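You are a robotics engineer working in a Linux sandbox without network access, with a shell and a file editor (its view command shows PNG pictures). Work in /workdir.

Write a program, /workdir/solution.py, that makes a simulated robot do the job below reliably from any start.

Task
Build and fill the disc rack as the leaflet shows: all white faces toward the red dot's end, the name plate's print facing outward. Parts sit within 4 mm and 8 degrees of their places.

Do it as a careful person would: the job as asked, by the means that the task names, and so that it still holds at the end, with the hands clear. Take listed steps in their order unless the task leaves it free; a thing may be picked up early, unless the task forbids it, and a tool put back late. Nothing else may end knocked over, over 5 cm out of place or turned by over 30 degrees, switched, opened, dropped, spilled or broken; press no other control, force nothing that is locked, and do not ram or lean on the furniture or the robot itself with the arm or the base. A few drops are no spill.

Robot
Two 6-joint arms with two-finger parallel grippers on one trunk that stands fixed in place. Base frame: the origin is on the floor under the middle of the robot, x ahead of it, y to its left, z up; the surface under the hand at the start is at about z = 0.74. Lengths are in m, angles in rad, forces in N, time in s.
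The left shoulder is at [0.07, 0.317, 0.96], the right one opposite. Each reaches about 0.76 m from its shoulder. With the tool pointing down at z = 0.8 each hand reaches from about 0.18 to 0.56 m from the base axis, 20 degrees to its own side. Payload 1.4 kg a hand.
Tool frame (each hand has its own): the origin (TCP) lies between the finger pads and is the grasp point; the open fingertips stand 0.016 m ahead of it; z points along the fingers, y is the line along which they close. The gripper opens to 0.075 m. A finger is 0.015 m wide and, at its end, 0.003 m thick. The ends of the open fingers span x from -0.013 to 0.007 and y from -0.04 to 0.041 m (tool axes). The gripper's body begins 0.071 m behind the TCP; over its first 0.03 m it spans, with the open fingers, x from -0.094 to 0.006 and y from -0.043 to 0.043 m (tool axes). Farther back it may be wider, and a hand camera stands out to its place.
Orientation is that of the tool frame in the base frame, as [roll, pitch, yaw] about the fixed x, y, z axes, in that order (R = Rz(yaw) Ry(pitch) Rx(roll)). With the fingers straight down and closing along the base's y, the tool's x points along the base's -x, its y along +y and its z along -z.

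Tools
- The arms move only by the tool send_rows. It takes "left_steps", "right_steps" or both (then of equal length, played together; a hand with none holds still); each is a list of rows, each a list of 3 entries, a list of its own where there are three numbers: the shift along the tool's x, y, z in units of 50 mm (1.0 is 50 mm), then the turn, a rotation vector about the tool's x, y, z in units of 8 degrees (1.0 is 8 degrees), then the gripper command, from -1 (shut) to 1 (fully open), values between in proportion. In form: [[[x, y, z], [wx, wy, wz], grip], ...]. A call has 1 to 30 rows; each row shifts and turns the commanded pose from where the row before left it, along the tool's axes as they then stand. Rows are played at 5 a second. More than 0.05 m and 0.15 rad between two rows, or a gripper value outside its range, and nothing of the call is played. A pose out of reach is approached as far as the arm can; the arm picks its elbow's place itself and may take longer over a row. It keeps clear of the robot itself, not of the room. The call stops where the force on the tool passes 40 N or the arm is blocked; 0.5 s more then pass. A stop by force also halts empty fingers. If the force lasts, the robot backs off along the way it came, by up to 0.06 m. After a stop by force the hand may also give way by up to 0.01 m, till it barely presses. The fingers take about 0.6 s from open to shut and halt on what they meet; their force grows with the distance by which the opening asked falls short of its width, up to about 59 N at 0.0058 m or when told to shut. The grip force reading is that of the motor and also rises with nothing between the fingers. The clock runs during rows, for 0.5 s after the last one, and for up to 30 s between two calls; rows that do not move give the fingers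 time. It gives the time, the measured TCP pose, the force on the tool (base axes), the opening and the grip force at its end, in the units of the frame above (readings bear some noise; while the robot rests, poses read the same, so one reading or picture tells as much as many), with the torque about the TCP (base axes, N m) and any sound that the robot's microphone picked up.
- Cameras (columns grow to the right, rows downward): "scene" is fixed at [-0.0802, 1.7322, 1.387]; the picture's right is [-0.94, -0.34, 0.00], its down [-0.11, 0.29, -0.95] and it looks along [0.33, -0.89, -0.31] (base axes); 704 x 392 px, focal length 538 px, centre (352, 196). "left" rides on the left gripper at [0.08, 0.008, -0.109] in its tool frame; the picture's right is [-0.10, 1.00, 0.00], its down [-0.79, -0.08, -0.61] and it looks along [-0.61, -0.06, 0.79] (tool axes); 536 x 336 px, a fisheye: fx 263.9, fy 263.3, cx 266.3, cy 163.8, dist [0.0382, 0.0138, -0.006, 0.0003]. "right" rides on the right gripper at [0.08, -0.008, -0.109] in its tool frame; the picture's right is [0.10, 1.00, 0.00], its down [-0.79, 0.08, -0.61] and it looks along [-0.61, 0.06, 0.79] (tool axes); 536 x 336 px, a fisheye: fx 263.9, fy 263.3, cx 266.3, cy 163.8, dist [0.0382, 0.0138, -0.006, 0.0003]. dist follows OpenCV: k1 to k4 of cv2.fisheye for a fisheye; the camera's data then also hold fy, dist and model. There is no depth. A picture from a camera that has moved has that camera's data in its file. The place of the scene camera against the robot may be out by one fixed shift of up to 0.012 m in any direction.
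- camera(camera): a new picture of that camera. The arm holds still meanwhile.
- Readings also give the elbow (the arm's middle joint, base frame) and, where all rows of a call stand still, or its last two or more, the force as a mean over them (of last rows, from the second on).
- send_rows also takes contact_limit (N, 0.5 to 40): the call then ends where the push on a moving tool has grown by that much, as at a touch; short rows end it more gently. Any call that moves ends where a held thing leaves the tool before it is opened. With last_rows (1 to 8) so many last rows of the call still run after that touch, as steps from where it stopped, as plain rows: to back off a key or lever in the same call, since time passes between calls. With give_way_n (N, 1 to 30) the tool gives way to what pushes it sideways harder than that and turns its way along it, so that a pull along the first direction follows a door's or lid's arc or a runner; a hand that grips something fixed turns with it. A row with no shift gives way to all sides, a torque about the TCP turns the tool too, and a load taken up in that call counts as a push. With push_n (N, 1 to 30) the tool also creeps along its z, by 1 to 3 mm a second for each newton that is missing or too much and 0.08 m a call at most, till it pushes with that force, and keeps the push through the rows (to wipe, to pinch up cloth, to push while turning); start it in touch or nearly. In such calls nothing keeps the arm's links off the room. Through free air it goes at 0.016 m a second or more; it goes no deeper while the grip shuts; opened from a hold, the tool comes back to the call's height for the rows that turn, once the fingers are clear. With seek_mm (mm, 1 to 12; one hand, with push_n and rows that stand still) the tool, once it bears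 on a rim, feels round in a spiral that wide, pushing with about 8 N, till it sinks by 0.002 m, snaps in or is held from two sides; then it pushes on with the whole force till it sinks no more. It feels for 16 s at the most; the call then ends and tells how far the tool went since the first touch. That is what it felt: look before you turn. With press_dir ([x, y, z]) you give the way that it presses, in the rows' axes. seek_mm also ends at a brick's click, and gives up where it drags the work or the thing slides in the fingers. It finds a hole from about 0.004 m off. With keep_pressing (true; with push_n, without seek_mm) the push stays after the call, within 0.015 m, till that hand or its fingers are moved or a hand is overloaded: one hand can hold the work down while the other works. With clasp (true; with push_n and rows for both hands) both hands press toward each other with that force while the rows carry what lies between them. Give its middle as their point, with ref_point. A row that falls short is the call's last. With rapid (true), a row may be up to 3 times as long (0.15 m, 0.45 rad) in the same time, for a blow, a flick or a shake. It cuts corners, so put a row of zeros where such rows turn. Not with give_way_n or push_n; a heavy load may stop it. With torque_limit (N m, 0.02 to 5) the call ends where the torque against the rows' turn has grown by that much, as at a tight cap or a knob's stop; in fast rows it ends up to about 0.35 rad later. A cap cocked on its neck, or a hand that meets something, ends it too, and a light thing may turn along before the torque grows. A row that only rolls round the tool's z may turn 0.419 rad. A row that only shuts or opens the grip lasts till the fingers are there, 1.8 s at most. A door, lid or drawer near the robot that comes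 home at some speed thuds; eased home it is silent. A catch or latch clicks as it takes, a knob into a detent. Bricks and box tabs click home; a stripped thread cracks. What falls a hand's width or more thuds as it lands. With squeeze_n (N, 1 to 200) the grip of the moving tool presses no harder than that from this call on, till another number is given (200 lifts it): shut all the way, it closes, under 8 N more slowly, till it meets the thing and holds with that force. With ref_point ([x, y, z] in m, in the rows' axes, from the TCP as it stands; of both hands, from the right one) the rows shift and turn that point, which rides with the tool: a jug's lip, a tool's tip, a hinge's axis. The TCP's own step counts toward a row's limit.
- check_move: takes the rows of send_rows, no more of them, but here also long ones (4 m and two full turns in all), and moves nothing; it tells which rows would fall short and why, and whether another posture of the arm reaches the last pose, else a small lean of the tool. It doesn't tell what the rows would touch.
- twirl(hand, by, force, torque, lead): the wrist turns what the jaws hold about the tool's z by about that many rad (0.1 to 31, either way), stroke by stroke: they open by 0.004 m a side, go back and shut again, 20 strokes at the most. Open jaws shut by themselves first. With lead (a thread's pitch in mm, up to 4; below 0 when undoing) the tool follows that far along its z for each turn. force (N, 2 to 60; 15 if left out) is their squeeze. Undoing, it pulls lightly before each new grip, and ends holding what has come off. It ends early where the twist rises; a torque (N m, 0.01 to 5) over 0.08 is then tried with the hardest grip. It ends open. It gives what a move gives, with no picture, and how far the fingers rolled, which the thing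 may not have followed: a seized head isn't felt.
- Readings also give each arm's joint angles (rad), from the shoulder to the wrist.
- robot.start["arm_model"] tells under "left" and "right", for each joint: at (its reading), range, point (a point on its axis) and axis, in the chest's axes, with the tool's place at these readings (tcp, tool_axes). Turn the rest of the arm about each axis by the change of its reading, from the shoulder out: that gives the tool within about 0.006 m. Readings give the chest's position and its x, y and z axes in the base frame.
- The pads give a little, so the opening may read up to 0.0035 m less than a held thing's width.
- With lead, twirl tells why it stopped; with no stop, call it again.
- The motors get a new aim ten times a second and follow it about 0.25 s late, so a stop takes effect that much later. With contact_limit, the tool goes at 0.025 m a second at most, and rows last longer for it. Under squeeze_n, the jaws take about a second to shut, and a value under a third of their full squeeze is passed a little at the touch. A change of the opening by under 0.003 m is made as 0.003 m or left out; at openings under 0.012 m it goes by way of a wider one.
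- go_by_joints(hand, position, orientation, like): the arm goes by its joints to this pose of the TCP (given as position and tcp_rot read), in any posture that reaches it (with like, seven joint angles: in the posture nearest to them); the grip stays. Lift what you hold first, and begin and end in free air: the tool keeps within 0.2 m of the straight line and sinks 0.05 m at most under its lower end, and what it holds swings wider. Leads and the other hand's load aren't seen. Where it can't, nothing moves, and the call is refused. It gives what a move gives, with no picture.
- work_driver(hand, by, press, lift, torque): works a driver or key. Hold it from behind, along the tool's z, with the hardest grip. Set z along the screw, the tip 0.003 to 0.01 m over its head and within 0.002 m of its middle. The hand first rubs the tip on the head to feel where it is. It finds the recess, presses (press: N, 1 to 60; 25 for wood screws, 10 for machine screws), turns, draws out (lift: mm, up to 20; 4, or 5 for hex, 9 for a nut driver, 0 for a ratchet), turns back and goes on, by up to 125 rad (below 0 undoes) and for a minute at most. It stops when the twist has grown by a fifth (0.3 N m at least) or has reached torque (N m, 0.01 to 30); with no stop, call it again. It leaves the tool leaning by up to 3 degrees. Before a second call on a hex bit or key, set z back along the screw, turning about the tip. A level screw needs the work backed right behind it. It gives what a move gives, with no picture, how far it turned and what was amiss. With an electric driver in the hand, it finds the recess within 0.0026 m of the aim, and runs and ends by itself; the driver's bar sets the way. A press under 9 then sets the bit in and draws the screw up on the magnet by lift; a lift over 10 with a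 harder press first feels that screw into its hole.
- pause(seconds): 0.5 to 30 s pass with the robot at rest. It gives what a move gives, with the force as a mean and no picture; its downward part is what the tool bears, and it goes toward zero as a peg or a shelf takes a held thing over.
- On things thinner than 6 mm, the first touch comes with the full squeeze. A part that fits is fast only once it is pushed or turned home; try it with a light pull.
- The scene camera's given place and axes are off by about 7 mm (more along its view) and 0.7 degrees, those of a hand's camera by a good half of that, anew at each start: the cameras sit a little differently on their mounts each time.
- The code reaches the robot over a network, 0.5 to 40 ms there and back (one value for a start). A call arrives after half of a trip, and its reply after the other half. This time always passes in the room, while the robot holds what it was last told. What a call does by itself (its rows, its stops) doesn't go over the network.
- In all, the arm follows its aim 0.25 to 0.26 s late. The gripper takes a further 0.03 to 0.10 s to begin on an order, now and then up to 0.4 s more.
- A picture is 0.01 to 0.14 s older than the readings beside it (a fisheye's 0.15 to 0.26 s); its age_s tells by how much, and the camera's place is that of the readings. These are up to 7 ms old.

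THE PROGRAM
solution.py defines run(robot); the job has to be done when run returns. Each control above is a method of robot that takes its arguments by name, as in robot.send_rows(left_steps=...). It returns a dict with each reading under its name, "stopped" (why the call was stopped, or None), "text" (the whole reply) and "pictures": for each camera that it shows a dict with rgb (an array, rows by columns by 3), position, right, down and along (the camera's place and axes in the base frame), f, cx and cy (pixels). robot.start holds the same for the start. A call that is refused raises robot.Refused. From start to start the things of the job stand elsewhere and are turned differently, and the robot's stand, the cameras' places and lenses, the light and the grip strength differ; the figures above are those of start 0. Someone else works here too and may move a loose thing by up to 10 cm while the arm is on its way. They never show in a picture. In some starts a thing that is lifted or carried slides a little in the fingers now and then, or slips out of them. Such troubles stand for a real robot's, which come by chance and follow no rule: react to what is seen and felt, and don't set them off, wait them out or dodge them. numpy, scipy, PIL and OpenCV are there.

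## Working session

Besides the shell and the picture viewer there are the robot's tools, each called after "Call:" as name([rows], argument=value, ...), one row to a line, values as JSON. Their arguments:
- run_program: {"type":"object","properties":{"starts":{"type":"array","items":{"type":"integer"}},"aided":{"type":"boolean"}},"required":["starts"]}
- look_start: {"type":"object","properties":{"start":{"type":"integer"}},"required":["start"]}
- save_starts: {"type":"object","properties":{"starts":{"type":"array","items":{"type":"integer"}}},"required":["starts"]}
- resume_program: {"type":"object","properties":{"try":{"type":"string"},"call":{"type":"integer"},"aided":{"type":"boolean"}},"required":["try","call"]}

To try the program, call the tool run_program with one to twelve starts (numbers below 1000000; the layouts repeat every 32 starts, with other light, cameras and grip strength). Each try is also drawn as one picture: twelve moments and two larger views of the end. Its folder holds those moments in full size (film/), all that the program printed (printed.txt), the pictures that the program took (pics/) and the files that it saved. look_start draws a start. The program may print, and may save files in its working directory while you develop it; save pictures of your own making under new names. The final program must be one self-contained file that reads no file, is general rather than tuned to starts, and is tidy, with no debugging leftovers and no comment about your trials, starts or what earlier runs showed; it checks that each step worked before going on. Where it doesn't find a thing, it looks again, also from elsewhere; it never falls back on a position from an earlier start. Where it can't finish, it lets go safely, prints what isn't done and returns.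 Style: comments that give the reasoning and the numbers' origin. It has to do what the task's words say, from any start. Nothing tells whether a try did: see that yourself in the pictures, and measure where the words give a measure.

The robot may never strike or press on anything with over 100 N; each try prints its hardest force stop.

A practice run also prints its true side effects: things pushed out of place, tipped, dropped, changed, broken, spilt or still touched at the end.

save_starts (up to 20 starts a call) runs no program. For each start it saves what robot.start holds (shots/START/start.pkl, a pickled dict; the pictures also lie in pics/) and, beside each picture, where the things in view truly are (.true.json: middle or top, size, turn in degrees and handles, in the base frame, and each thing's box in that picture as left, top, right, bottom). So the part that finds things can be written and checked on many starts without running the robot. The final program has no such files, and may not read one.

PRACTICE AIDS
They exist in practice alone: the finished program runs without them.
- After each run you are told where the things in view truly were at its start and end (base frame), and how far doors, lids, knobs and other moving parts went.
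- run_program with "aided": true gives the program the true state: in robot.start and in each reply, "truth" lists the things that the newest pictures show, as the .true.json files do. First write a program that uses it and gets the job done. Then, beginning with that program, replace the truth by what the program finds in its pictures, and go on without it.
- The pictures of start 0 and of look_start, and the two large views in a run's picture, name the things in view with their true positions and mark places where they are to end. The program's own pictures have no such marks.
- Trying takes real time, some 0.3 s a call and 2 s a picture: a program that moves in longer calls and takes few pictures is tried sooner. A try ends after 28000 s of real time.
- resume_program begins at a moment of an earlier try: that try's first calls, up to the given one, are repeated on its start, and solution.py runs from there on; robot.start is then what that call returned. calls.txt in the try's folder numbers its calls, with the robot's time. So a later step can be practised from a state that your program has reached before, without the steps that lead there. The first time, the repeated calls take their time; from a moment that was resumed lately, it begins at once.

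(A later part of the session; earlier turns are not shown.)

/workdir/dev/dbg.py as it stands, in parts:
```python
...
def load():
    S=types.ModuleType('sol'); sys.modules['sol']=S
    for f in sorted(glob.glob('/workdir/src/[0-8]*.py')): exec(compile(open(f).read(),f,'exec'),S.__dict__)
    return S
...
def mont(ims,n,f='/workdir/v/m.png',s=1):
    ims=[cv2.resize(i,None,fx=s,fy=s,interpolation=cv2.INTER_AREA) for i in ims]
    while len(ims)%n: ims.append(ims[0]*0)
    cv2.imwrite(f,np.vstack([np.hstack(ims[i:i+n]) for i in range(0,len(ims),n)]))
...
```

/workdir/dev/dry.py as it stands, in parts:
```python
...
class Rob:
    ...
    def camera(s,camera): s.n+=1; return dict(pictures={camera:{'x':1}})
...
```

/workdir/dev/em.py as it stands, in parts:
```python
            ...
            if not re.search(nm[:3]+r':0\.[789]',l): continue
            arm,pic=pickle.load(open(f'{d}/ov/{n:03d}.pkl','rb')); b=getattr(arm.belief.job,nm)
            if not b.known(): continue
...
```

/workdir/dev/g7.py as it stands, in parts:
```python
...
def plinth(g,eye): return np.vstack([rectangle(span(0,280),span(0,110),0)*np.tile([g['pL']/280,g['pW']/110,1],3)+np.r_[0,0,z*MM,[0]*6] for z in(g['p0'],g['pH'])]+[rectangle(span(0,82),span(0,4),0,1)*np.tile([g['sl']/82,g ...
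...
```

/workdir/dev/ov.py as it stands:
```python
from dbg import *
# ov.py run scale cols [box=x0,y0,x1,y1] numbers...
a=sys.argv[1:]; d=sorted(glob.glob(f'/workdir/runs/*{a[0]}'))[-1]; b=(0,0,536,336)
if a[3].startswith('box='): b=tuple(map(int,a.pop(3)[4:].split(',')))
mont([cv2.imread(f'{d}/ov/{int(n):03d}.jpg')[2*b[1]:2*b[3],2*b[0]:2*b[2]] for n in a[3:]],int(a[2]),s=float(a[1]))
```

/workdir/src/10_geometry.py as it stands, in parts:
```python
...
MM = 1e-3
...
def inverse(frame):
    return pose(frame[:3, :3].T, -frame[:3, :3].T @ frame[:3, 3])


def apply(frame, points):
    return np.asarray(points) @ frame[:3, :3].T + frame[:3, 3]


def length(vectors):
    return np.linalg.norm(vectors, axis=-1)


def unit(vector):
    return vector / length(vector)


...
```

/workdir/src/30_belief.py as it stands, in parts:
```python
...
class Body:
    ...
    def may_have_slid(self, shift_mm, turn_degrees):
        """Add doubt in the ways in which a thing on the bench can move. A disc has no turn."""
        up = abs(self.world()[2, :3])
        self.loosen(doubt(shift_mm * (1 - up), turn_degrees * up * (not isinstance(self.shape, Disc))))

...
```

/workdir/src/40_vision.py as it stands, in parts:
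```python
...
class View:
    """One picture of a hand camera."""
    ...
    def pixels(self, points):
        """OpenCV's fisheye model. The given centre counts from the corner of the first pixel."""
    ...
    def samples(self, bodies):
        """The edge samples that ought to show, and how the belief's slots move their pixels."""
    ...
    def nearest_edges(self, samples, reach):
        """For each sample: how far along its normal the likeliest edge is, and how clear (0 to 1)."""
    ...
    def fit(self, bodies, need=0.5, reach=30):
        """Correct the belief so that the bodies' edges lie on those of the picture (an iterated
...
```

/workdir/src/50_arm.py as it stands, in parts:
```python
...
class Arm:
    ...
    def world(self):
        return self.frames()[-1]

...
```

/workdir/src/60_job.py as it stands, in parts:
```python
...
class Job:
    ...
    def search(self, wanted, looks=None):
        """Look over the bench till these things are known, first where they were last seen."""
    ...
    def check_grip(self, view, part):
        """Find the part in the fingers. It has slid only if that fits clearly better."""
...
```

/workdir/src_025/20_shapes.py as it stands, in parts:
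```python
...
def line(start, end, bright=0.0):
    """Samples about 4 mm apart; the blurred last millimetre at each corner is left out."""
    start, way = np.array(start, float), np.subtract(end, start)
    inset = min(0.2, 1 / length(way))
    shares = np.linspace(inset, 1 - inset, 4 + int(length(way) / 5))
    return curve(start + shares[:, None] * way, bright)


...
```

```bash
cd /workdir && sed -n 290,545p src/60_job.py; cat src/90_dev.py; cat build.sh
```

```text
                    if -got[2] > enough:
                        return
            self.belief.restore(unbent)
            arm.rise(0.016 - got[2])
            # Aim a little against the last miss. Stray more each time, in case the sight is off.
            stray = 0.1 * MM * attempt * (np.cos(2.4 * attempt) * across + np.sin(2.4 * attempt) * along)
            lead = stray - 0.3 * np.clip(got @ across, -1.5 * MM, 1.5 * MM) * across
        raise Setback(f"the {part.name} does not go in")

    def let_go(self, arm, parent, place, deviations):
        """Open no wider than the neighbours in the rack allow, and draw the hand up."""
        part = arm.load()
        part.put(parent, place, deviations)
        arm.move(opening=min(arm.opening + 6.5 * MM, part.grip.opening), rest=1)
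        arm.rise(0.035)

    def set_down(self, arm, suits=lambda place: True):
        """Put the held part on a free place of the bench that suits."""
        part = arm.load()
        place = next(filter(suits, free_places(part, arm, part.grip)), None)
        if place is None:
            for spot in LOOKOUTS[:4]:
                self.overlook(spot)
            raise Setback(f"no free place is known for the {part.name}")
        goal = place @ inverse(part.state)
        self.make_room(arm)
        arm.travel(shift(z=0.04) @ goal)
        arm.settle(shift(z=0.015) @ goal, 3 * MM)
        arm.move(shift(z=-1 * MM) @ goal, stride=0.005)
        self.let_go(arm, None, part.world(), doubt(2, 1))

    def rake(self, part):
        """Push a part that no grip reaches toward the open bench, with a stroke of 5 cm. The name
        plate is pushed toward the middle of its holder, and takes that along by some 3 cm."""
        here = part.world()
        around = apply(here, part.shape.points) - here[:3, 3]
        ways = [unit((part.parent.world() - here)[:3, 3] * (X + Y))] if part.parent else spokes(24)

        def loss(stroke):
            way = [shift(*stroke * share) @ here for share in (0.3, 0.6, 1)]
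            rooms = [min(room_on_way(part, frames), 0.02) for frames in (way, way[-1:])]
            return length(way[-1][:2, 3] - EASY_SPOT) - 3 * sum(rooms)

        # The gain of a whole stroke outweighs any awkward posture. The slanting fingers have to
        # start the farther back, the taller the part is.
        frames = [(60 * loss(0.05 * ahead), shift(*here[:3, 3] + ahead * (around @ (ahead - Z / 2)).min())
                   @ turn(Z * bearing(ahead)) @ turn(Y * np.pi / 2))
                  for ahead in ways if loss(0.05 * ahead) < loss(0 * ahead)]
        picks = holds(part, product(self.arms, rakes()), frames, spread=True)
        if not picks:
            part.root().lose()
            raise Setback(f"the {part.name} is out of reach")
        arm, tool = picks[0].arm, picks[0].frame @ picks[0].grip.tool
        self.make_room(arm)
        arm.travel(shift(z=0.04) @ tool, opening=0)
        for height, within in ((40 * MM, 15 * MM), (15 * MM, 3 * MM)):
            self.aim(arm, part, inverse(here) @ shift(z=height) @ tool, within)
        tool = part.world() @ inverse(here) @ tool
        arm.move(tool, shift(*0.05 * picks[0].frame[:3, 2]) @ tool, stride=0.005)
        NOTE("dragged", picks[0].frame[:3, 2], tool[:3, 2], arm.joints / DEG, picks[0].grip.cost, arm.force)
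        arm.rise(0.04)
        part.root().lose()

    def tow(self, arm):
        """With the seated rail still in hand, slide the rack nearer if it stands far out. Where a
        joint reverses, its friction lifts the hand by up to 5 mm, so it is aimed 8 mm too low."""
        way = towing(self.plinth, arm)
        if way:
            NOTE("PULL", (inverse(self.plinth.world()) @ way[-1])[:2, 3])
            tool = inverse(self.plinth.world()) @ arm.world()
            pressing = [shift(z=-8 * MM) @ frame @ tool for frame in (self.plinth.world(), *way)]
            arm.move(*pressing, way[-1] @ tool, stride=0.007)
            arm.settle(way[-1] @ tool, 2 * MM)
            self.plinth.state = way[-1]
            self.plinth.may_have_slid(3, 2)
            self.sight(arm, self.plinth)
            NOTE("TOWED", inverse(self.plinth.world() @ tool) @ arm.world(), arm.force)
            if apart(arm.world(), self.plinth.world() @ tool) > 5 * MM:
                raise Setback("the rail has come off its pegs")

    def back_off(self):
        """After a setback, draw the empty hands back and lift the loaded ones."""
        for arm in sorted(self.arms, key=lambda arm: bool(arm.load())):
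            if arm.clearance([arm.world()], arm.opening, load=arm.load())[0] < 0.02:
                if arm.load():
                    arm.rise(0.04)
                else:
                    arm.move(arm.world() @ shift(z=-0.04), stride=0.015)

    # -- the leaflet's steps

    def picks(self, part, place=None):
        """The ways to take the part from where it is, or from this place."""
        if place is None and part.parent in self.arms:
            return [SimpleNamespace(arm=part.parent, grip=part.grip, cost=0)]
        place = part.world() if place is None else place
        leans = (0, -6, 6, -12, 12) if part is self.plate and place[2, 2] > 0.9 else (0,)  # its slot is wide
        frames = [(abs(lean) / 12, place @ symmetry @ turn(Y * lean * DEG))
                  for symmetry in part.symmetries for lean in leans]
        return holds(part, product(self.arms, part.grips), frames, spread=True)

    def relay(self, part, suits):
        """Bring the part to a place on the bench that suits. True once it is there."""
        self.find(part)
        picks = self.picks(part)
        if picks:
            NOTE("RELAY", part.name, picks[0].arm.name, picks[0].cost)
            self.take(part, picks[0])
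            self.set_down(picks[0].arm, suits)
        elif part is self.plate or (part.parent is None and part is not self.rail):
            NOTE("DRAG", part.name, part.world()[:2, 3])
            self.rake(part)
        else:
            part.root().lose()
            raise Setback(f"the {part.name} is out of reach")
        return bool(picks)

    def clear_site(self):
        """Move the discs that lie where the rack is to be towed, or that it would shut in."""
        def pick_costs():
            return np.array([min([pick.cost for pick in self.picks(disc)], default=9) for disc in discs])

        self.find(self.plinth, self.holder)
        discs = [disc for disc in self.discs if disc.known()]
        way = towing(self.plinth, self.building_arm(), [self.rail, *discs])
        self.full_rack.put(None, way[-1] if way else self.plinth.world())
        later = pick_costs()
        self.full_rack.lose()
        for disc, harder in zip(discs, later - pick_costs()):
            if harder > 0.4 or swept(self.plinth, way, disc.world()):
                self.persist(self.relay, disc, lambda place: not swept(self.plinth, way, place))

    def read_plate(self):
        """Look at the name plate aslant, to see on which side the print is."""
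        self.find(self.plate)
        view = self.overlook(self.plate.world()[:2, 3], PITCHES[PITCHES > 12 * DEG])
        NOTE("INK", *(view.ink(self.plate) if self.plate.known() else ()))
        if self.plate.known() and not view.confirms(self.plate):
            self.plate.state = self.plate.state @ turn(Z * np.pi)
        return self.plate.known()

    def advance(self, alike, parent, seat, depth):
        """Put one of these parts into the seat and give it, or bring one to a place from which that
        can be done. Near ones go first, as they are in the way to the far ones. One that has
        fallen goes last, when the others no longer hem it in."""
        def seated(part):
            return part.parent is parent and length((part.state - seat)[:3, 3]) < 3 * MM

        def rank(part):
            loose = part.known() and part.parent is None
            return (not seated(part), part.parent not in (*self.arms, parent), not part.known(), part.fallen,
                    length(part.world()[:2, 3]) if loose else 0)

        self.search(alike, looks=2)
        part = min(alike, key=rank)
        self.find(parent, part)
        if seated(part):
            return part
        ways = product(self.arms, [grip for grip in part.grips if abs(grip.tool[0, 1]) > 0.9])
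        frames = [(0, parent.world() @ seat @ symmetry) for symmetry in part.symmetries]
        puts = holds(part, ways, frames, spread=False, headroom=depth + 0.03)
        if not puts:
            raise Setback(f"the place of the {part.name} is out of reach")
        # Rather set the part down and grip it anew than put it in with an awkward hand.
        puts = [put for put in puts if put.cost < puts[0].cost + (1.5 if part.parent else 0.7)]
        pair = best_pair(part, self.picks(part), puts)
        if not pair:
            self.relay(part, lambda place: best_pair(
                part, [pick for pick in self.picks(part, place) if pick.cost < 1], puts))
            return None
        pick, put = pair
        NOTE("PLAN", part.name, pick.arm.name, pick.cost, put.arm.name, put.cost, part.grips.index(pick.grip), part.grips.index(put.grip))
        arm, guise = put.arm, inverse(parent.world()) @ put.frame
        self.take(part, pick)
        if arm is not pick.arm:
            self.hand_over(part, pick, put)
        self.insert(arm, parent, guise, depth)
        if part is self.rail and arm is self.building_arm():
            self.tow(arm)
        self.let_go(arm, parent, seat, doubt(0.4, 0.2 if part is self.rail else 0.7))
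        arm.move()
        view = self.sight(arm, parent)
        NOTE("SEATED", part.name, view.support([part]), view.confirms(part))
        # Pale wood on pale wood shows only half of its edges.
        if view.support([part]) < 0.3 or not view.confirms(part):
            part.lose()
            raise Setback(f"the {part.name} does not show in its place")
        return part

    def persist(self, step, *arguments):
        """Repeat a step till it is done. It begins each time from what is known by then."""
        setback = None
        for attempt in range(12):
            try:
                if setback:
                    print(f"Trying again, as {setback}.")
                    self.back_off()
                    if attempt == 6:
                        self.start_afresh()
                outcome = step(*arguments)
                if outcome:
                    return outcome
                setback = None
            except Setback as new:
                NOTE("SETBACK", str(new))
                setback = new
                for arm in self.arms:
                    arm.failures.append(arm.world())
        raise setback or Setback("moving the parts about leads nowhere")

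    def install(self, parts, parent, seats, depth):
        for part in parts:
            part.sockets += [(parent, seat) for seat in seats]
        for seat in seats:
            alike = [part for part in parts if part in self.to_do]
            self.to_do.remove(self.persist(self.advance, alike, parent, seat, depth))
            for arm in self.arms:
                arm.failures.clear()

    def build(self):
        try:
            self.search(self.things)
            self.clear_site()
        except Setback as setback:
            print(f"Going on, though {setback}.")  # each step looks again for what it needs
            self.persist(self.clear_hands)
        self.install([self.rail], self.plinth, [RAIL_SEAT], depth=14 * MM)
        self.install(self.dividers, self.rail, DIVIDER_SEATS, depth=18 * MM)
        self.install(self.discs, self.rail, DISC_SEATS, depth=29 * MM)
        self.persist(self.read_plate)
        self.install([self.plate], self.plinth, [PLATE_SEAT], depth=9 * MM)

    def clear_hands(self):
        """Put down what is still held, and bring both hands up and away."""
        self.back_off()
        for arm in self.arms:
            if arm.load():
                self.set_down(arm)
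        for arm in self.arms:
            self.park(arm)
        return True


def run(robot):
    job = Job(robot)
    for work in (job.build, lambda: job.persist(job.clear_hands)):
        try:
            work()
        except Setback as setback:
            print(f"Giving up, as {setback}.")
    if job.to_do:
        print("Not put in: " + ", ".join(part.name for part in job.to_do) + ".")


# ---- development hooks
import sys, os, time, pickle, traceback
sys.path.insert(0, '/workdir/dev')
import dbg
_S = SimpleNamespace(turn_of=turn_of, DEG=DEG)
_G = SimpleNamespace(n=0, view=None, t=0.0, calls=0, log=None, fits=[])
def NOTE(*a):
    f = lambda x: (dbg.brief(_S, x) if x.shape == (4, 4) else x.round(2)) if isinstance(x, np.ndarray) else round(float(x), 2) if isinstance(x, float) else x
    if _G.log: print(f'{_G.t:.0f}s c{_G.calls} p{_G.n}', *map(f, a), ' '.join(_G.fits), file=_G.log, flush=True)
    _G.fits = []
def _flush():
    if _G.view is not None:
        cv2.imwrite(f'ov/{_G.n:03d}.jpg', dbg.overlay(_G.view, text=f'{_G.n} {_G.t:.0f}s'), [1, 85]); _G.view = None
_init = Job.__init__
def _i(self, robot):
    _G.job = self; _init(self, robot); self.belief.job = self
Job.__init__ = _i
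_view, _send, _fit, _run = Arm.view, Arm.send, View.fit, run
def _v(self, picture=None, **k):
    _flush(); v = _view(self, picture, **k); _G.n += 1; _G.calls += picture is None; _G.view = v
    pickle.dump((self, v.picture), open(f'ov/{_G.n:03d}.pkl', 'wb')); return v
def _s(self, rows, **k):
    _flush(); r = _send(self, rows, **k); _G.t = r['time_s']; _G.calls += (len(rows) + 29) // 30
    print(f'{_G.t:.1f} c{_G.calls}', self.name, len(rows), k, dbg.brief(_S, self.reading)[:3], (self.joints / DEG).round(1), self.force, round(self.opening * 1e3, 1), file=_G.moves, flush=True)
    if r['stopped']: NOTE('STOPPED', r['stopped'])
    return r
def _f(self, bodies, *a, **k):
    r = _fit(self, bodies, *a, **k); _G.fits.append(f'{bodies[0].name[:3]}:{r:.2f}'); return r
Arm.__getstate__ = lambda s: {k: v for k, v in s.__dict__.items() if k != 'robot'}
def run(robot):
    import types
    m = types.ModuleType('sol'); m.__dict__.update(globals()); sys.modules['sol'] = m
    for c in list(globals().values()):
        if isinstance(c, type) and c.__module__ == Setback.__module__ and c is not Setback: c.__module__ = 'sol'
    Arm.view, Arm.send, View.fit = _v, _s, _f
    os.makedirs('ov', exist_ok=True); _G.log = open('log.txt', 'w'); _G.moves = open('moves.txt', 'w'); t = time.time()
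    try: _run(robot)
    except Exception: NOTE(traceback.format_exc()); print(traceback.format_exc().splitlines()[-1])
    _flush(); print(f'robot {_G.t:.0f}s, real {time.time() - t:.0f}s, cpu {time.process_time():.0f}s, {_G.n} pictures')
#!/bin/sh
# build.sh [final]: join the parts into solution.py; without "final" the logging hooks are appended
cd /workdir
if [ "$1" = final ]; then cat src/[0-8]*.py | grep -v '^ *NOTE(' > solution.py; else cat src/*.py > solution.py; fi
python3 -m py_compile solution.py && wc -l solution.py
```

```bash
cd /workdir && cp -r src src_027 && cat dev/pg.py && cat dev/sub.py && cat dev/lg.sh dev/f.sh && ls -d */ && ls -d tries/027* 2>/dev/null; ls dev
```

```text
from dbg import *
S=load(); from sol import *
T=[]
for run,n in (('027_start178',29),('027_start178',34),('027_start178',41)):
    arm,pic=pickle.load(open(f'/workdir/runs/{run}/ov/{n:03d}.pkl','rb')); job=arm.belief.job
    v=View(arm.camera,pic); job.plinth.may_have_slid(.7,.2); v.fit([job.plinth]); job.check_grip(v,job.rail)
    im=overlay(v,[job.plinth,job.rail],s=6)
    row=[]
    for x in(-104,104):
        for b,y,zs,c in((job.plinth,18,(28,42),(0,255,255)),):
            for z in zs:
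                for p in v.pixels(apply(b.world(),(3*spokes(12)+(x,y,z))*MM)): cv2.circle(im,tuple(((p+.5)*6).astype(int)),1,c,-1)
        c=((v.pixels(apply(job.plinth.world(),np.array([x*1.1,18,35])*MM))+.5)*6).astype(int)
        row.append(cv2.getRectSubPix(im,(760,380),tuple(map(float,c))))
    T.append(np.hstack(row))
cv2.imwrite('/workdir/v/m.png',np.vstack(T))
def sub(p, *pairs):
    p='/workdir/'+p; s=open(p).read()
    for a,b in zip(pairs[::2],pairs[1::2]):
        if isinstance(a,tuple):
            assert s.count(a[0])==1,(p,a[0],s.count(a[0]))
            i=s.index(a[0]); j=s.index(a[1],i) if a[1] else len(s); s=s[:i]+b+s[j:]
        else:
            assert s.count(a)==1,(p,a,s.count(a)); s=s.replace(a,b)
    open(p,'w').write(s)
#!/bin/bash
# lg.sh run pattern width
for d in /workdir/runs/$1*; do echo "== $(basename $d)"; grep -E "$2" $d/log.txt | sed 's/  */ /g; s/\[ /[/g' | cut -c1-${3:-130}; done
#!/bin/bash
# f.sh run from to file width
sed 's/  */ /g; s/\[ /[/g' /workdir/runs/*$1/${4:-log}.txt | awk -v a=$2 -v b=$3 '$1+0>=a && $1+0<=b' | cut -c1-${5:-140}
__pycache__/
dev/
exp/
pics/
runs/
shots/
src/
src_016/
src_018/
src_021/
src_025/
src_027/
start0/
v/
__pycache__
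armst.py
base.py
bel.py
cov.py
d1.py
dbg.py
discs.pkl
dry.py
dry2.sh
em.py
em2.py
f.sh
f1.py
f2.pkl
f2.py
g1.pkl
g1.py
g2.py
g3.py
g3_16.pkl
g3_17.pkl
g3_2.pkl
g3_21.pkl
g4.py
g4_16.pkl
g4_17.pkl
g4_2.pkl
g4_21.pkl
g5.py
g6.py
g7.py
g8.py
held.py
kd.py
l1.py
lay.py
lay2.py
lg.sh
lw.py
mont.py
ov.py
pg.py
r1.py
raw.py
reach.py
rs.py
seq.py
stat.py
sub.py
t1.py
t10.py
t11.py
t12.py
t13.py
t14.py
t2.py
t3.py
t4.py
t5.py
t6.py
t7.py
t8.py
t9.py
vis0.py
```

```bash
cd /workdir && ls runs | tail -40 | tr '\n' ' '; echo; bash dev/f.sh 027_start178 0 330 log 150 | head -90; cat dev/dbg.py
```

```text
021_start71 021_start72 021_start73 021_start74 021_start75 021_start77 021_start81 021_start84 022_start84 023_start104 023_start105 023_start114 023_start116 023_start99 024_start104 025_start128 025_start131 025_start132 025_start133 025_start135 025_start136 025_start137 025_start139 025_start143 025_start146 025_start147 025_start148 026_start146 027_start129 027_start130 027_start134 027_start138 027_start140 027_start141 027_start142 027_start145 027_start149 027_start164 027_start165 027_start178 
6s c4 p3 stock 8 discs lost lef:0.90 rig:0.86 lef:0.95 pli:0.96 pli:0.80 pli:0.96 pli:0.80 hol:0.00 hol:0.00 hol:0.68 hol:0.00 rai:0.88 rai:0.88 rai:0
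15s c8 p4 stock 6 discs lost rig:0.83 pli:0.78 pli:0.76 hol:0.73 rai:0.84 lea:0.76 lea:0.00 lea:0.00 lea:0.76 lea:0.00 lea:0.00 lea:0.00 lea:0.00 lea:
21s c11 p5 stock 5 discs lost rig:0.97 pli:0.76 pli:0.84 hol:0.00 rai:0.78 lea:0.00 lea:1.00 lea:0.00 lea:0.00 lea:1.00 lea:0.00 lea:0.00 lea:0.00 lea
30s c15 p6 stock 5 discs lost lef:0.98 pli:0.86 pli:0.00 hol:0.00 rai:0.89 dis:0.00 dis:0.69 dis:0.94 dis:0.00 dis:0.94 dis:0.00 dis:0.00
37s c19 p7 stock 5 discs lost rig:0.95 pli:0.69 pli:0.75 hol:0.68 rai:0.72 dis:0.00 dis:0.00 dis:0.00 dis:0.00 dis:0.00
44s c23 p8 stock 5 discs lost lef:0.97 pli:0.66 pli:0.00 hol:0.66 rai:0.00 dis:0.00 dis:0.00 dis:0.00 dis:0.00 dis:0.00 dis:0.00 dis:0.00
50s c27 p9 stock 3 discs lost rig:0.86 pli:0.76 pli:0.90 hol:0.70 rai:0.71 dis:0.66 dis:0.97 dis:0.00 dis:1.00 dis:0.00 dis:0.66 dis:0.00 dis:0.97 dis
57s c31 p10 stock 3 discs lost lef:0.97 pli:0.81 pli:0.95 hol:0.72 rai:0.89 dis:0.00 dis:0.00 dis:0.00 dis:0.00 dis:0.00 dis:0.00 dis:0.00 dis:0.00 di
62s c34 p11 stock 2 discs lost lef:0.94 pli:0.79 pli:0.94 hol:0.72 rai:0.89 dis:0.69 dis:0.66 dis:0.96 dis:0.70 dis:0.86 dis:0.62 dis:0.00 dis:0.73 di
68s c38 p12 stock 0 discs lost rig:0.95 pli:0.70 pli:0.81 hol:0.65 rai:0.68 dis:0.63 dis:0.00 dis:1.00 dis:1.00 dis:0.00 dis:0.95 dis:0.79 dis:0.66 di
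68s c38 p12 RELAY disc no. 1 right 0.11 
80s c41 p13 aim disc no. 1 [-4.3 0.3 3.3 0.2 -0.2 -0.4] dis:0.88
82s c43 p14 aim disc no. 1 [-0.6 0.4 2.1 -0.3 0.1 0.1] dis:0.94
83s c45 p15 aim disc no. 1 [0.4 0.4 -0.1 -0.3 0.1 0.1] dis:0.93
96s c54 p15 RELAY disc no. 2 right 0.12 
101s c57 p16 aim disc no. 2 [-0.7 -1. 1.8 -0.1 0.1 -0.1] dis:0.96
102s c59 p17 aim disc no. 2 [0.5 -0.2 0.7 -0. 0.1 0.2] dis:0.98
104s c61 p18 aim disc no. 2 [0.2 0.1 -1.3 -0.1 0.2 0.1] dis:0.97
117s c69 p18 RELAY rail left 0.26 
127s c73 p19 aim rail [-2.1 0.8 -2.2 0.1 -0.4 -0.2] rai:0.91
129s c76 p20 aim rail [0.1 -0.5 -1.7 0.3 -0. -0. ] rai:0.90
132s c79 p21 aim rail [-0.5 -1.2 -0.6 0.2 -0.1 0.2] rai:0.90
133s c81 p22 aim rail [-0.3 -0.2 -0.2 -0.3 -0.1 0. ] rai:0.90
135s c84 p23 aim rail [-0. -0.2 0.2 -0.2 0.1 0. ] rai:0.89
145s c92 p23 PLAN rail left 0.93 left 1.64 13 13 
149s c95 p24 aim rail [-1.4 1.1 -0. -0.1 0.1 -0.4] rai:0.81
152s c98 p25 aim rail [0.6 1.3 -0.2 -0.2 0.3 -0.1] rai:0.86
154s c101 p26 aim rail [1. -0. -0.4 -0.1 0.3 0. ] rai:0.87
156s c104 p27 aim rail [-1.2 -0.3 -0.6 0.2 -0.4 0.3] rai:0.79 rai:0.00
165s c110 p28 aim plinth [0.3 1.6 -1.6 -0.2 -0.3 -0.3] pli:0.89 rai:0.84
168s c113 p29 aim plinth [-1.8 0.2 -1.1 0.2 -0.5 0.2] pli:0.86 rai:0.82
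170s c115 p30 A rail [-1.07 1.58 -1.15] [0.07 0.13 0.75] [-9.7 4.2 9.6] 0.88 pli:0.88 rai:0.84
173s c119 p31 aim plinth [-1.7 0.9 0. 0.5 -0.9 -0.3] pli:0.91 rai:0.84
175s c122 p32 aim plinth [1.4 1.2 0.9 -0. 0.1 -0.2] pli:0.80 rai:0.85
178s c125 p33 aim plinth [3.3 -1.3 1.7 -0.1 0.7 -0.1] pli:0.82 rai:0.86
179s c127 p34 aim plinth [-0.2 -1.2 0. 0.7 -0.3 0.3] pli:0.89 rai:0.85
181s c129 p35 A rail [-0.54 5.04 -0.04] [1.29 0.39 0.46] [1. -1. 5.] 0.9 pli:0.90 rai:0.85
185s c133 p36 aim plinth [-1.7 1.6 -1. 0.4 -0.4 0.1] pli:0.89 rai:0.86
187s c136 p37 aim plinth [2. 1.3 -0.2 -0.4 0.3 -0. ] pli:0.76 pli:0.00 rai:0.83
189s c139 p38 aim plinth [-1.5 0.4 0.1 0.1 -0.1 0. ] pli:0.92 rai:0.86
192s c141 p39 A rail [1.16 2.17 0.01] [0.46 0.41 0.37] [-1.6 0.4 2.4] 0.88 pli:0.88 rai:0.85
195s c145 p40 aim plinth [1. -1.5 -0.1 0. -0.1 -0. ] pli:0.88 rai:0.85
197s c148 p41 aim plinth [-0.7 -0.8 0.2 0.2 -0.3 0. ] pli:0.94 rai:0.86
200s c150 p42 A rail [1.64 5.67 0.03] [1.34 0.5 0.41] [3.3 -0.6 2.5] 0.89 pli:0.89 rai:0.86
203s c154 p43 aim plinth [4.3 -0.4 1.7 -0.4 0.4 0. ] pli:0.81 rai:0.86
205s c157 p44 aim plinth [-2.5 -0.2 -1.1 0.1 -0.2 0.3] pli:0.84 rai:0.86
206s c159 p45 aim plinth [-0.9 0.3 -1.1 0.3 0.1 0.2] pli:0.90 rai:0.86
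209s c161 p46 A rail [-0. 4.48 -0.02] [1.28 0.56 0.07] [4.1 -2.3 2. ] 0.9 pli:0.90 rai:0.87
210s c163 p47 R rail [0.64 6.85 -0.04] [1.41 0.51 -0.16] [-8.4 6.1 5.9] 0.9 pli:0.90 rai:0.87
213s c167 p48 aim plinth [-3.9 1.5 -0.5 0.1 -0.4 0. ] pli:0.86 rai:0.86
216s c170 p49 aim plinth [1.9 0.6 1. -0.2 0.4 -0.1] pli:0.80 pli:0.00 rai:0.82
217s c172 p50 aim plinth [1.3 -0.1 0.9 -0.3 0.2 -0.1] pli:0.75 pli:0.00 rai:0.85
220s c174 p51 A rail [1.96 7.08 0.14] [1.75 0.49 0.39] [-5.9 3.8 6.6] 0.89 pli:0.89 rai:0.85
223s c178 p52 aim plinth [-2.9 0.7 -0.4 -0.1 -0.4 0.3] pli:0.86 rai:0.83
224s c180 p53 aim plinth [-0.3 0.6 0. 0.2 -0.2 0.3] pli:0.90 rai:0.86
227s c182 p54 A rail [0.24 3.72 0.3 ] [1.17 0.42 0.2 ] [-1.4 0.9 2.7] 0.87 pli:0.87 rai:0.87
228s c184 p55 R rail [1.68 6.23 0.13] [1.76 0.62 -0.02] [-7.9 3.8 6.5] 0.88 pli:0.88 rai:0.88
231s c188 p56 aim plinth [-2.7 -0.9 -0.5 -0.2 -0.5 -0. ] pli:0.86 rai:0.86
232s c190 p57 aim plinth [-0.3 -0.4 0.3 0.3 -0.1 0.4] pli:0.88 rai:0.87
235s c192 p58 A rail [0.69 2.68 0.58] [0.86 0.25 0.31] [0.2 -0.6 1.6] 0.86 pli:0.86 rai:0.87
238s c196 p59 aim plinth [4.1 -0.7 2.1 -0.5 0.7 -0.1] pli:0.71 pli:0.00 rai:0.84
240s c198 p60 aim plinth [1. -1. -0.4 -0.1 -0.1 -0.1] pli:0.91 rai:0.86
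242s c200 p61 A rail [1.18 7.78 0.12] [1.53 0.53 -0.33] [-7.9 4.5 5.2] 0.9 pli:0.90 rai:0.88
245s c204 p62 aim plinth [-3.2 0.2 -1.4 0.5 -0.2 -0.1] pli:0.85 rai:0.85
246s c206 p63 aim plinth [-0.9 0.5 0.7 0.3 -0.6 -0. ] pli:0.88 rai:0.84
249s c208 p64 A rail [-0.83 2.41 0.4 ] [0.76 0.23 0.46] [0.9 -0.5 2.8] 0.88 pli:0.88 rai:0.86
250s c209 p64 SETBACK the rail does not go in 
252s c210 p64 PLAN rail left 0 left 2.09 13 13 
254s c213 p65 aim plinth [-0.1 0.6 0.3 -0.9 0.3 -0.1] pli:0.82 rai:0.82
256s c216 p66 aim plinth [-0.9 -0.1 -1.2 0.3 -0.3 0.1] pli:0.89 rai:0.85
259s c218 p67 A rail [0.68 6.23 0.04] [1.64 0.5 0.33] [-9.8 6. 4.5] 0.94 pli:0.94 rai:0.86
262s c222 p68 aim plinth [-0.5 -0.9 -0. 0.1 -0.1 0.3] pli:0.90 rai:0.83
264s c224 p69 A rail [1.41 4.11 -0.1 ] [0.95 0.54 0.13] [-1.2 0.8 2. ] 0.86 pli:0.86 rai:0.86
268s c228 p70 aim plinth [-0.4 0.6 1.1 0.4 -0.1 0. ] pli:0.88 rai:0.84
270s c230 p71 A rail [0.74 5.93 -0.05] [1.18 0.58 0.37] [-5.2 4.7 4.6] 0.9 pli:0.90 rai:0.87
273s c234 p72 aim plinth [0.2 2.7 0.6 -0.8 -0. -0.1] pli:0.85 rai:0.84
276s c237 p73 aim plinth [-2.8 1.2 -1.5 -0.1 0. -0. ] pli:0.87 rai:0.85
277s c239 p74 aim plinth [1. -0.4 -0.3 -0. 0.3 -0.1] pli:0.74 pli:0.00 rai:0.86
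280s c241 p75 A rail [2.27 3.69 -0.08] [0.79 0.57 0.48] [-7.6 3.2 4.3] 0.92 pli:0.92 rai:0.86
282s c244 p76 aim plinth [-0.3 -1.5 -0.5 0.6 -0.4 0.1] pli:0.88 rai:0.87
283s c246 p77 aim plinth [0.4 -0.3 1.1 0.3 -0.2 0.1] pli:0.88 rai:0.83
286s c248 p78 A rail [0.31 2.86 0.61] [0.87 0.18 -0.01] [-1.9 1.2 2.1] 0.87 pli:0.87 rai:0.86
287s c250 p79 R rail [2.03 6.81 0.2 ] [2.25 0.51 -0.45] [-10.8 6. 5.9] 0.85 pli:0.85 rai:0.87
290s c254 p80 aim plinth [-2.4 -0.1 -0.1 0.1 -0.6 0.6] pli:0.85 rai:0.85
292s c257 p81 aim plinth [5.1 -1.7 1.7 -0.3 1.1 -0.3] pli:0.80 rai:0.84
294s c260 p82 aim plinth [1.9 0.8 -1. 0.2 -0.4 -0.1] pli:0.87 rai:0.87
297s c263 p83 aim plinth [-3.1 1.5 -1.9 0.3 -0.6 -0.2] pli:0.83 rai:0.85
299s c265 p84 A rail [-2.28 2.59 0.24] [1.18 0.41 0.16] [2.5 -1.9 0.7] 0.89 pli:0.89 rai:0.86
303s c269 p85 aim plinth [-2.1 3.1 0. -0.3 -0.5 0.2] pli:0.87 rai:0.85
304s c271 p86 aim plinth [-1.4 1.4 -0.5 0.1 -0.1 0.3] pli:0.86 rai:0.86
"""development helpers: load src parts, overlays"""
import glob, pickle, json, types, sys, os, time
os.environ.setdefault('OMP_NUM_THREADS','1')
import numpy as np, cv2
np.set_printoptions(precision=3,suppress=True,linewidth=170)
def load():
    S=types.ModuleType('sol'); sys.modules['sol']=S
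    for f in sorted(glob.glob('/workdir/src/[0-8]*.py')): exec(compile(open(f).read(),f,'exec'),S.__dict__)
    return S
def overlay(view,bodies=None,s=2,text=''):
    im=cv2.resize(view.picture['rgb'][:,:,::-1],None,fx=s,fy=s,interpolation=cv2.INTER_CUBIC).copy()
    for b in bodies or [b for b in view.belief.bodies() if type(b.shape).__name__ not in('Shape','Hand','Shelf')]:
        m=view.samples([b])
        if not len(m.pixels): continue
        o,c=view.nearest_edges(m,2)
        for u,w,r in zip(m.pixels,c,o): cv2.circle(im,tuple(((u+.5)*s*16-8).astype(int)),int(6*s),(0,255,0) if w>0 and abs(r)<1 else (255,0,255),-1,cv2.LINE_AA,4)
    cv2.putText(im,text,(5,im.shape[0]-8),0,.4*s,(0,255,255),1,cv2.LINE_AA)
    return im
def mont(ims,n,f='/workdir/v/m.png',s=1):
    ims=[cv2.resize(i,None,fx=s,fy=s,interpolation=cv2.INTER_AREA) for i in ims]
    while len(ims)%n: ims.append(ims[0]*0)
    cv2.imwrite(f,np.vstack([np.hstack(ims[i:i+n]) for i in range(0,len(ims),n)]))
def truth(s):
    th={}
    for f in glob.glob(f'/workdir/shots/{s}/pics/*.true.json'):
        for t in json.load(open(f))['things']: th[(t['name'],tuple(t['centre']))]=t
    return list(th.values())
def brief(S,T): return np.r_[T[:3,3]*1e3,S.turn_of(T)/S.DEG].round(1)
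```

```bash
cd /workdir && for d in runs/02[1357]_* runs/026*; do n=$(grep -c " A rail" $d/log.txt); s=${d##*start}; echo "$(basename $d) L$((s%32)) A=$n $(grep 'PLAN rail' $d/log.txt | head -1 | cut -d' ' -f4-11) $(grep ' C rail' $d/log.txt | tail -1 | sed 's/  */ /g; s/\[ /[/g'| cut -d' ' -f6-11)"; done
```

```text
021_start50 L18 A=1 PLAN rail left 0.92 left 0.95 13 13 [-2.88 0.62 -12.48] [0.07 -0.63 0.62]
021_start67 L3 A=1 PLAN rail left 0.19 left 0.54 5 5 [0.11 0.63 -12.32] [0.09 -0.09 -0.05]
021_start68 L4 A=1 PLAN rail left 0.49 left 0.51 9 9 [-0.66 0.12 -13.4 ] [-0.02 -0.16
021_start70 L6 A=1 PLAN rail left 0.4 left 0.13 5 5 [0.24 -0.03 -14.3 ] [0.1 -0.
021_start71 L7 A=1 PLAN rail left 0.25 left 0.13 5 5 [-0.42 -0.13 -13.53] [0.13 0.21 0.13]
021_start72 L8 A=1 PLAN rail left 0.37 left 0.26 4 4 [0.04 -0.4 -12.58] [-0.51 0.14 -0.01]
021_start73 L9 A=1 PLAN rail left 0.25 left 0.18 4 4 [-0.2 -0.67 -11.73] [-0.01 -0.33 -0.07]
021_start74 L10 A=1 PLAN rail left 0.09 left 0.12 5 5 [0.05 0.6 -14.55] [0.12 -0.08 0.01]
021_start75 L11 A=1 PLAN rail left 0.21 left 0.15 6 6 [0.11 0.48 -13.86] [0.19 -0.01 0.08]
021_start77 L13 A=1 PLAN rail left 0.92 left 0.78 11 11 [-0.37 0.52 -13.76] [0.34 -0.19 0.11]
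021_start81 L17 A=1 PLAN rail left 0.24 left 0.28 4 4 [-0.03 0.61 -14.54] [0.02 -0.12 0.05]
021_start84 L20 A=1 PLAN rail left 0.72 left 0.49 9 9 [-0.01 0.06 -14.16] [-0. 0.11 0.23]
023_start104 L8 A=0 PLAN rail left 0.37 left 0.29 4 4 
023_start105 L9 A=1 PLAN rail left 0.4 left 0.12 5 5 [0.09 0.2 -14.36] [0. -0.01 -0.24]
023_start114 L18 A=1 PLAN rail left 0.93 left 0.95 13 13 [-2.54 0.45 -14. ] [-0.28 0.03
023_start116 L20 A=1 PLAN rail left 0.72 left 0.49 9 9 [-1.03 -0.19 -14.16] [-0.16 -0. -0.03]
023_start99 L3 A=2 PLAN rail left 0.19 left 0.51 5 5 [-0.16 0.56 -13.57] [-0.08 -0.13 -0.06]
025_start128 L0 A=2 PLAN rail left 0.3 left 0.1 5 5 [-0.85 0.6 -14.27] [0.02 0.02 -0.05]
025_start131 L3 A=1 PLAN rail left 0.46 left 0.25 7 7 [0.13 0.64 -12.86] [-0.1 0.13 -0.01]
025_start132 L4 A=1 PLAN rail left 0.6 left 0.65 10 10 [-0.18 0.43 -13.37] [0.1 0.26 -0.08]
025_start133 L5 A=1 PLAN rail left 0.14 left 0.15 5 5 [-1.47 -0.65 -13.11] [-0.12 0.08 -0.03]
025_start135 L7 A=1 PLAN rail left 0.25 left 0.13 5 5 [-1.81 -0.46 -12.8 ] [0.17 0.1
025_start136 L8 A=1 PLAN rail left 1.04 left 0.35 5 5 [-0.26 -0.37 -13.48] [0.05 0.29 -0.03]
025_start137 L9 A=1 PLAN rail left 0.39 left 0.12 5 5 [0.3 -0.25 -13.77] [0.06 -0.02 0.01]
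025_start139 L11 A=1 PLAN rail left 0.32 left 0.25 7 7 [0.07 0.36 -14.22] [0.21 0.13 -0.15]
025_start143 L15 A=1 PLAN rail left 0.19 left 0.86 5 5 [0.18 -0.02 -14.38] [0.13 0.06 -0.14]
025_start146 L18 A=1 PLAN rail left 0.93 left 1.61 13 13 [-3.1 0.56 -13.01] [0.08 -0.07 0.73]
025_start147 L19 A=1 PLAN rail left 0.29 left 0.36 7 7 [0.32 -0.1 -12.92] [-0.39 0.09 -0.22]
025_start148 L20 A=2 PLAN rail left 0.84 left 0.6 10 10 [-0.51 0.4 -13.79] [0.47 0.01 0.23]
027_start129 L1 A=1 PLAN rail left 0.35 left 0.16 4 4 [0.1 0.01 -14.09] [-0.09 0.05 -0.3
027_start130 L2 A=1 PLAN rail left 0.13 left 0.12 5 5 [-0.4 -0.13 -15.88] [-0.82 -0.49 0.14]
027_start134 L6 A=2 PLAN rail left 0.4 left 0.14 5 5 [-0.18 0.24 -14.35] [0.05 -0.11 -0.03]
027_start138 L10 A=1 PLAN rail left 0.13 left 0.17 6 6 [-0.22 -0.35 -14.61] [0. -0.02 0.01]
027_start140 L12 A=1 PLAN rail left 0.37 left 0.36 2 2 [-0.27 -0.08 -13.96] [0.16 0.12 -0.12]
027_start141 L13 A=1 PLAN rail left 0.91 left 0.85 12 12 [-0.61 0.57 -13.73] [0.25 0.09 0.01]
027_start142 L14 A=1 PLAN rail left 0.09 left 0.18 5 5 [0.02 -0.05 -14.13] [-0.01 -0.01 -0.07]
027_start145 L17 A=1 PLAN rail left 0.25 left 0.28 4 4 [-0.08 -0.24 -13.55] [0.22 0.14 0.08]
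027_start149 L21 A=1 PLAN rail left 0.2 left 0.23 4 4 [-0.05 -0.08 -13.85] [-0.31 0.22 -0.33]
027_start164 L4 A=1 PLAN rail left 0.6 left 0.63 10 10 [-0.5 0.25 -13.3 ] [0.23 0.
027_start165 L5 A=1 PLAN rail left 0.18 left 0.12 5 5 [-0.29 0.28 -13.83] [0.06 0.17 0.
027_start178 L18 A=80 PLAN rail left 0.93 left 1.64 13 13 
026_start146 L18 A=0  
```

```bash
cd /workdir/dev && python3 ov.py 027_start178 0.9 2 29 41 42 46
```

```text
(no output)
```

View /workdir/v/m.png

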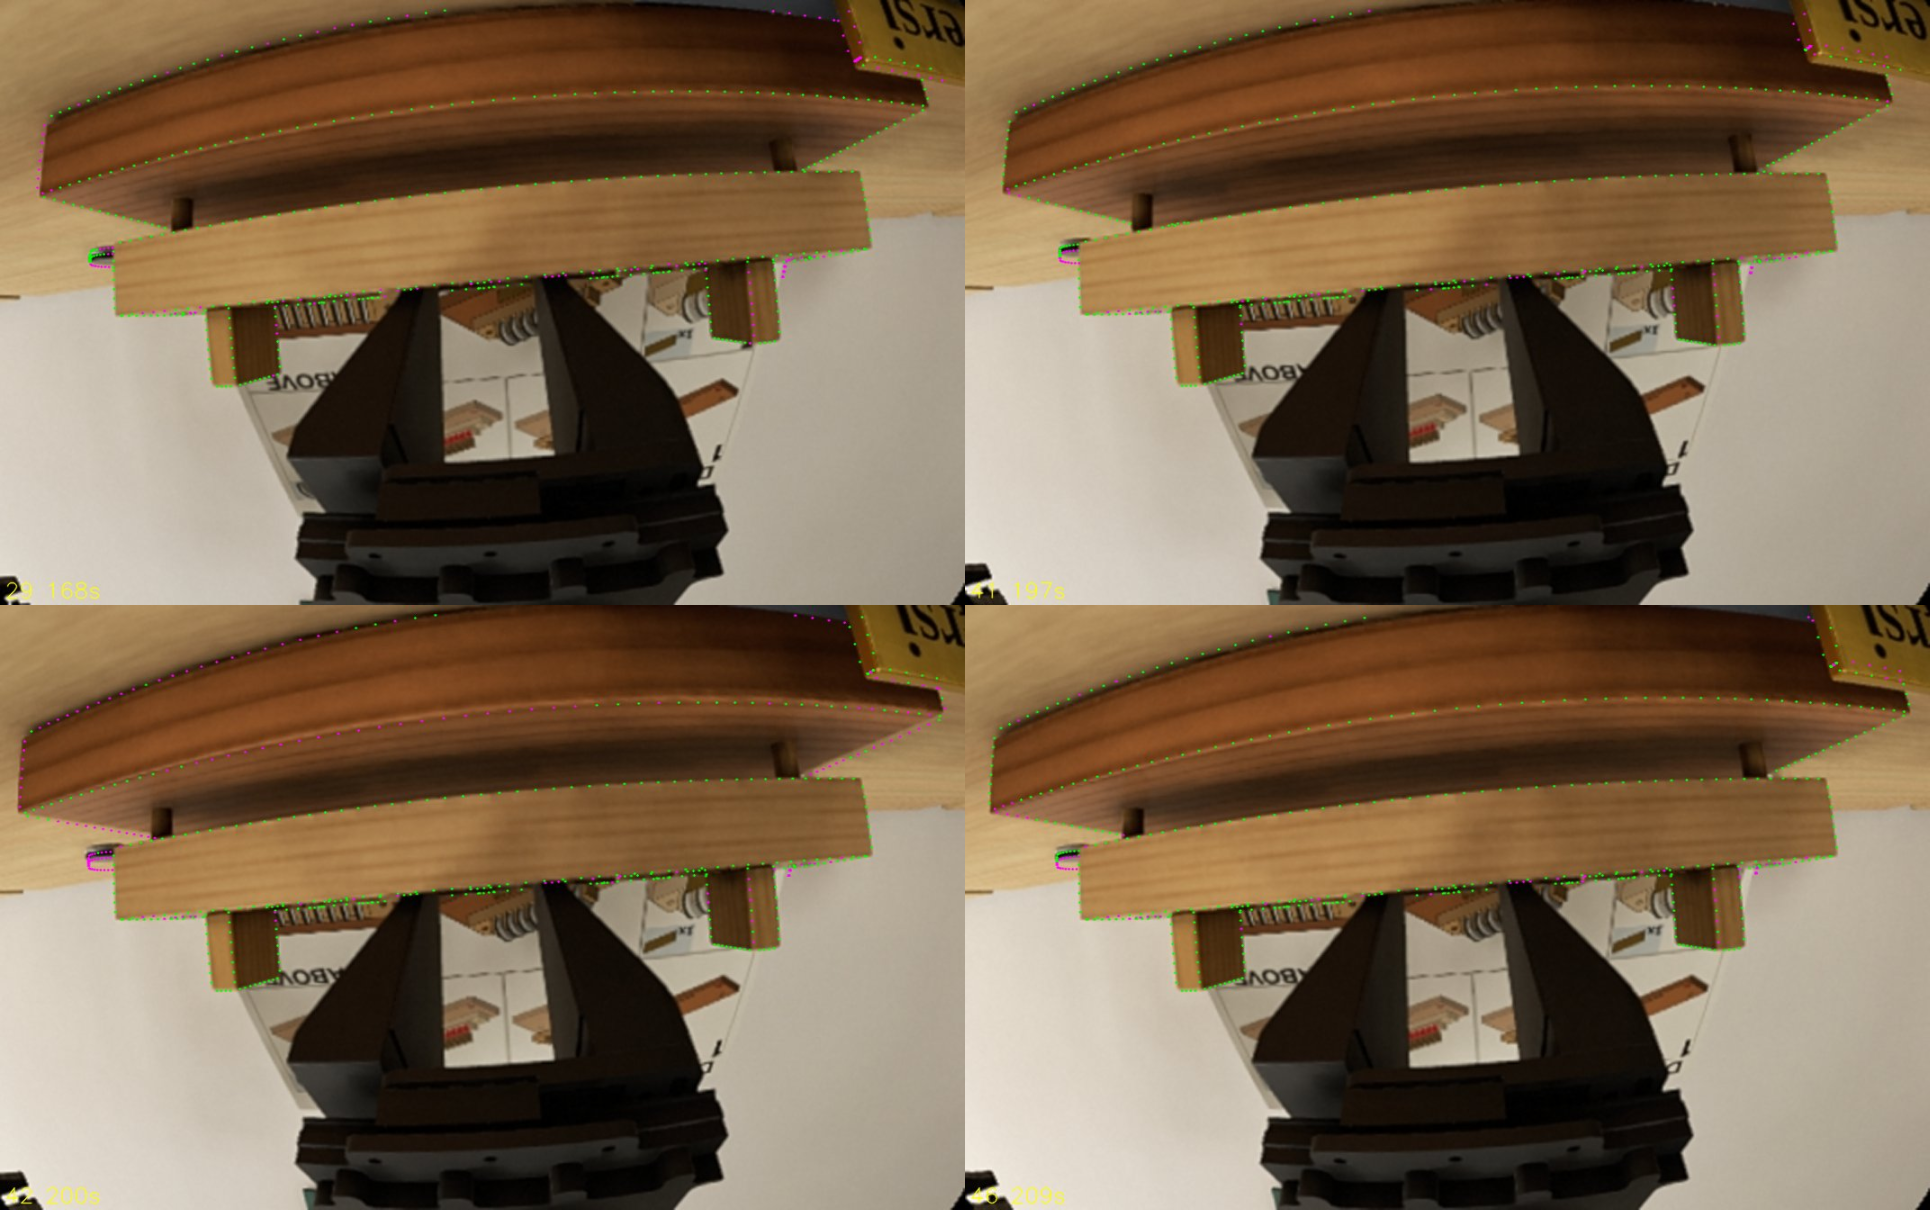

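```bash
cd /workdir/dev && cat > pg2.py <<'EOF'
from dbg import *
import re
S=load(); from sol import *
class Peg(Shape):
    def __init__(s,x,side,r=3.75): s.x,s.side,s.r=x,side,r
    def edges(s,eye):
        c=np.array([s.x,18,0.]); n=unit(np.cross(Z,eye/MM-c))*s.side
        return line(c+n*s.r+Z*29,c+n*s.r+Z*40,n)
T=[]
for d in sorted(glob.glob('/workdir/runs/027*')):
    L=[l for l in open(d+'/log.txt') if 'aim plinth' in l and 'rai:' in l][:3]
    for l in L:
        n=int(re.search(r' p(\d+)',l)[1])
        arm,pic=pickle.load(open(f'{d}/ov/{n:03d}.pkl','rb')); job=arm.belief.job
        v=View(arm.camera,pic); job.plinth.may_have_slid(.7,.2); v.fit([job.plinth]); job.check_grip(v,job.rail)
        sh=job.plinth.shape; out=[]
        eye=apply(inverse(job.plinth.world()),arm.camera.world()[:3,3])/MM
        for x in(-104,104):
            r=[]
            for side in(-1,1):
                p=Peg(x,side); p.solids=sh.solids[:1]; job.plinth.shape=p
                m=v.samples([job.plinth])
                if len(m.pixels):
                    m.one_way[:]=False
                    o,c=v.nearest_edges(m,3); dist=length(eye-(x,18,35))
                    r.append(np.median(o[c>0])*dist/264 if (c>0).any() else np.nan)
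                else: r.append(np.nan)
            out+=[3.75+(r[0]+r[1])/2,(r[1]-r[0])/2]
        job.plinth.shape=sh
        print(d[-3:],n,eye.round(0),np.array(out).round(2))
    im=cv2.resize(pic['rgb'][:,:,::-1],None,fx=6,fy=6,interpolation=cv2.INTER_CUBIC)
    for x in(-104,104):
        c=((v.pixels(apply(job.plinth.world(),np.array([x,18,35])*MM))+.5)*6)
        T.append(cv2.getRectSubPix(im,(240,200),tuple(map(float,c))))
mont(T,6)
EOF
python3 pg2.py
```

```text
129 14 [-10. -78. 207.] [ 3.4   0.06  4.17 -0.36]
129 15 [-10. -77. 175.] [nan nan nan nan]
130 12 [ -4. -75. 192.] [ 3.8   0.06  4.6  -0.63]
130 13 [ -5. -74. 161.] [nan nan nan nan]
134 24 [-15. -89. 192.] [3.24 0.44 4.18 0.02]
134 25 [-13. -86. 165.] [nan nan nan nan]
134 26 [-13. -86. 165.] [nan nan nan nan]
138 13 [-13. -90. 179.] [ 3.48 -0.25  4.27 -0.32]
138 14 [-10. -89. 149.] [nan nan nan nan]
138 15 [ -9. -88. 150.] [nan nan nan nan]
140 13 [ 10.  94. 220.] [nan nan nan nan]
140 14 [ 11.  95. 189.] [nan nan nan nan]
141 23 [  -4. -126.  123.] [2.89 1.16 4.16 0.03]
141 24 [  -5. -125.   93.] [ 3.95  0.09  4.03 -0.37]
142 15 [ -8. -82. 197.] [ 3.37  0.33  4.12 -0.17]
142 16 [ -4. -80. 167.] [nan nan nan nan]
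145 22 [-10. -79. 201.] [ 3.01 -0.55  3.58  0.28]
145 23 [ -7. -79. 169.] [nan nan nan nan]
149 11 [  7. 104. 203.] [ 4.41 -0.2   3.67  0.01]
149 12 [  5. 108. 173.] [nan nan nan nan]
164 12 [  -5. -112.  146.] [3.18 0.49 4.2  0.43]
164 13 [  -7. -114.  117.] [ 4.02  0.12  3.82 -0.36]
165 10 [  7. 119. 197.] [ 4.58 -0.19  3.76  0.36]
165 11 [  7. 119. 167.] [nan nan nan nan]
165 12 [  9. 125. 165.] [nan nan nan nan]
178 28 [  5. 155. 109.] [ 4.1  -0.01  3.92  1.24]
178 29 [  5. 157.  76.] [ 3.98 -0.52  4.05  0.65]
178 31 [  6. 158.  77.] [3.97 0.29 4.09 1.09]
```

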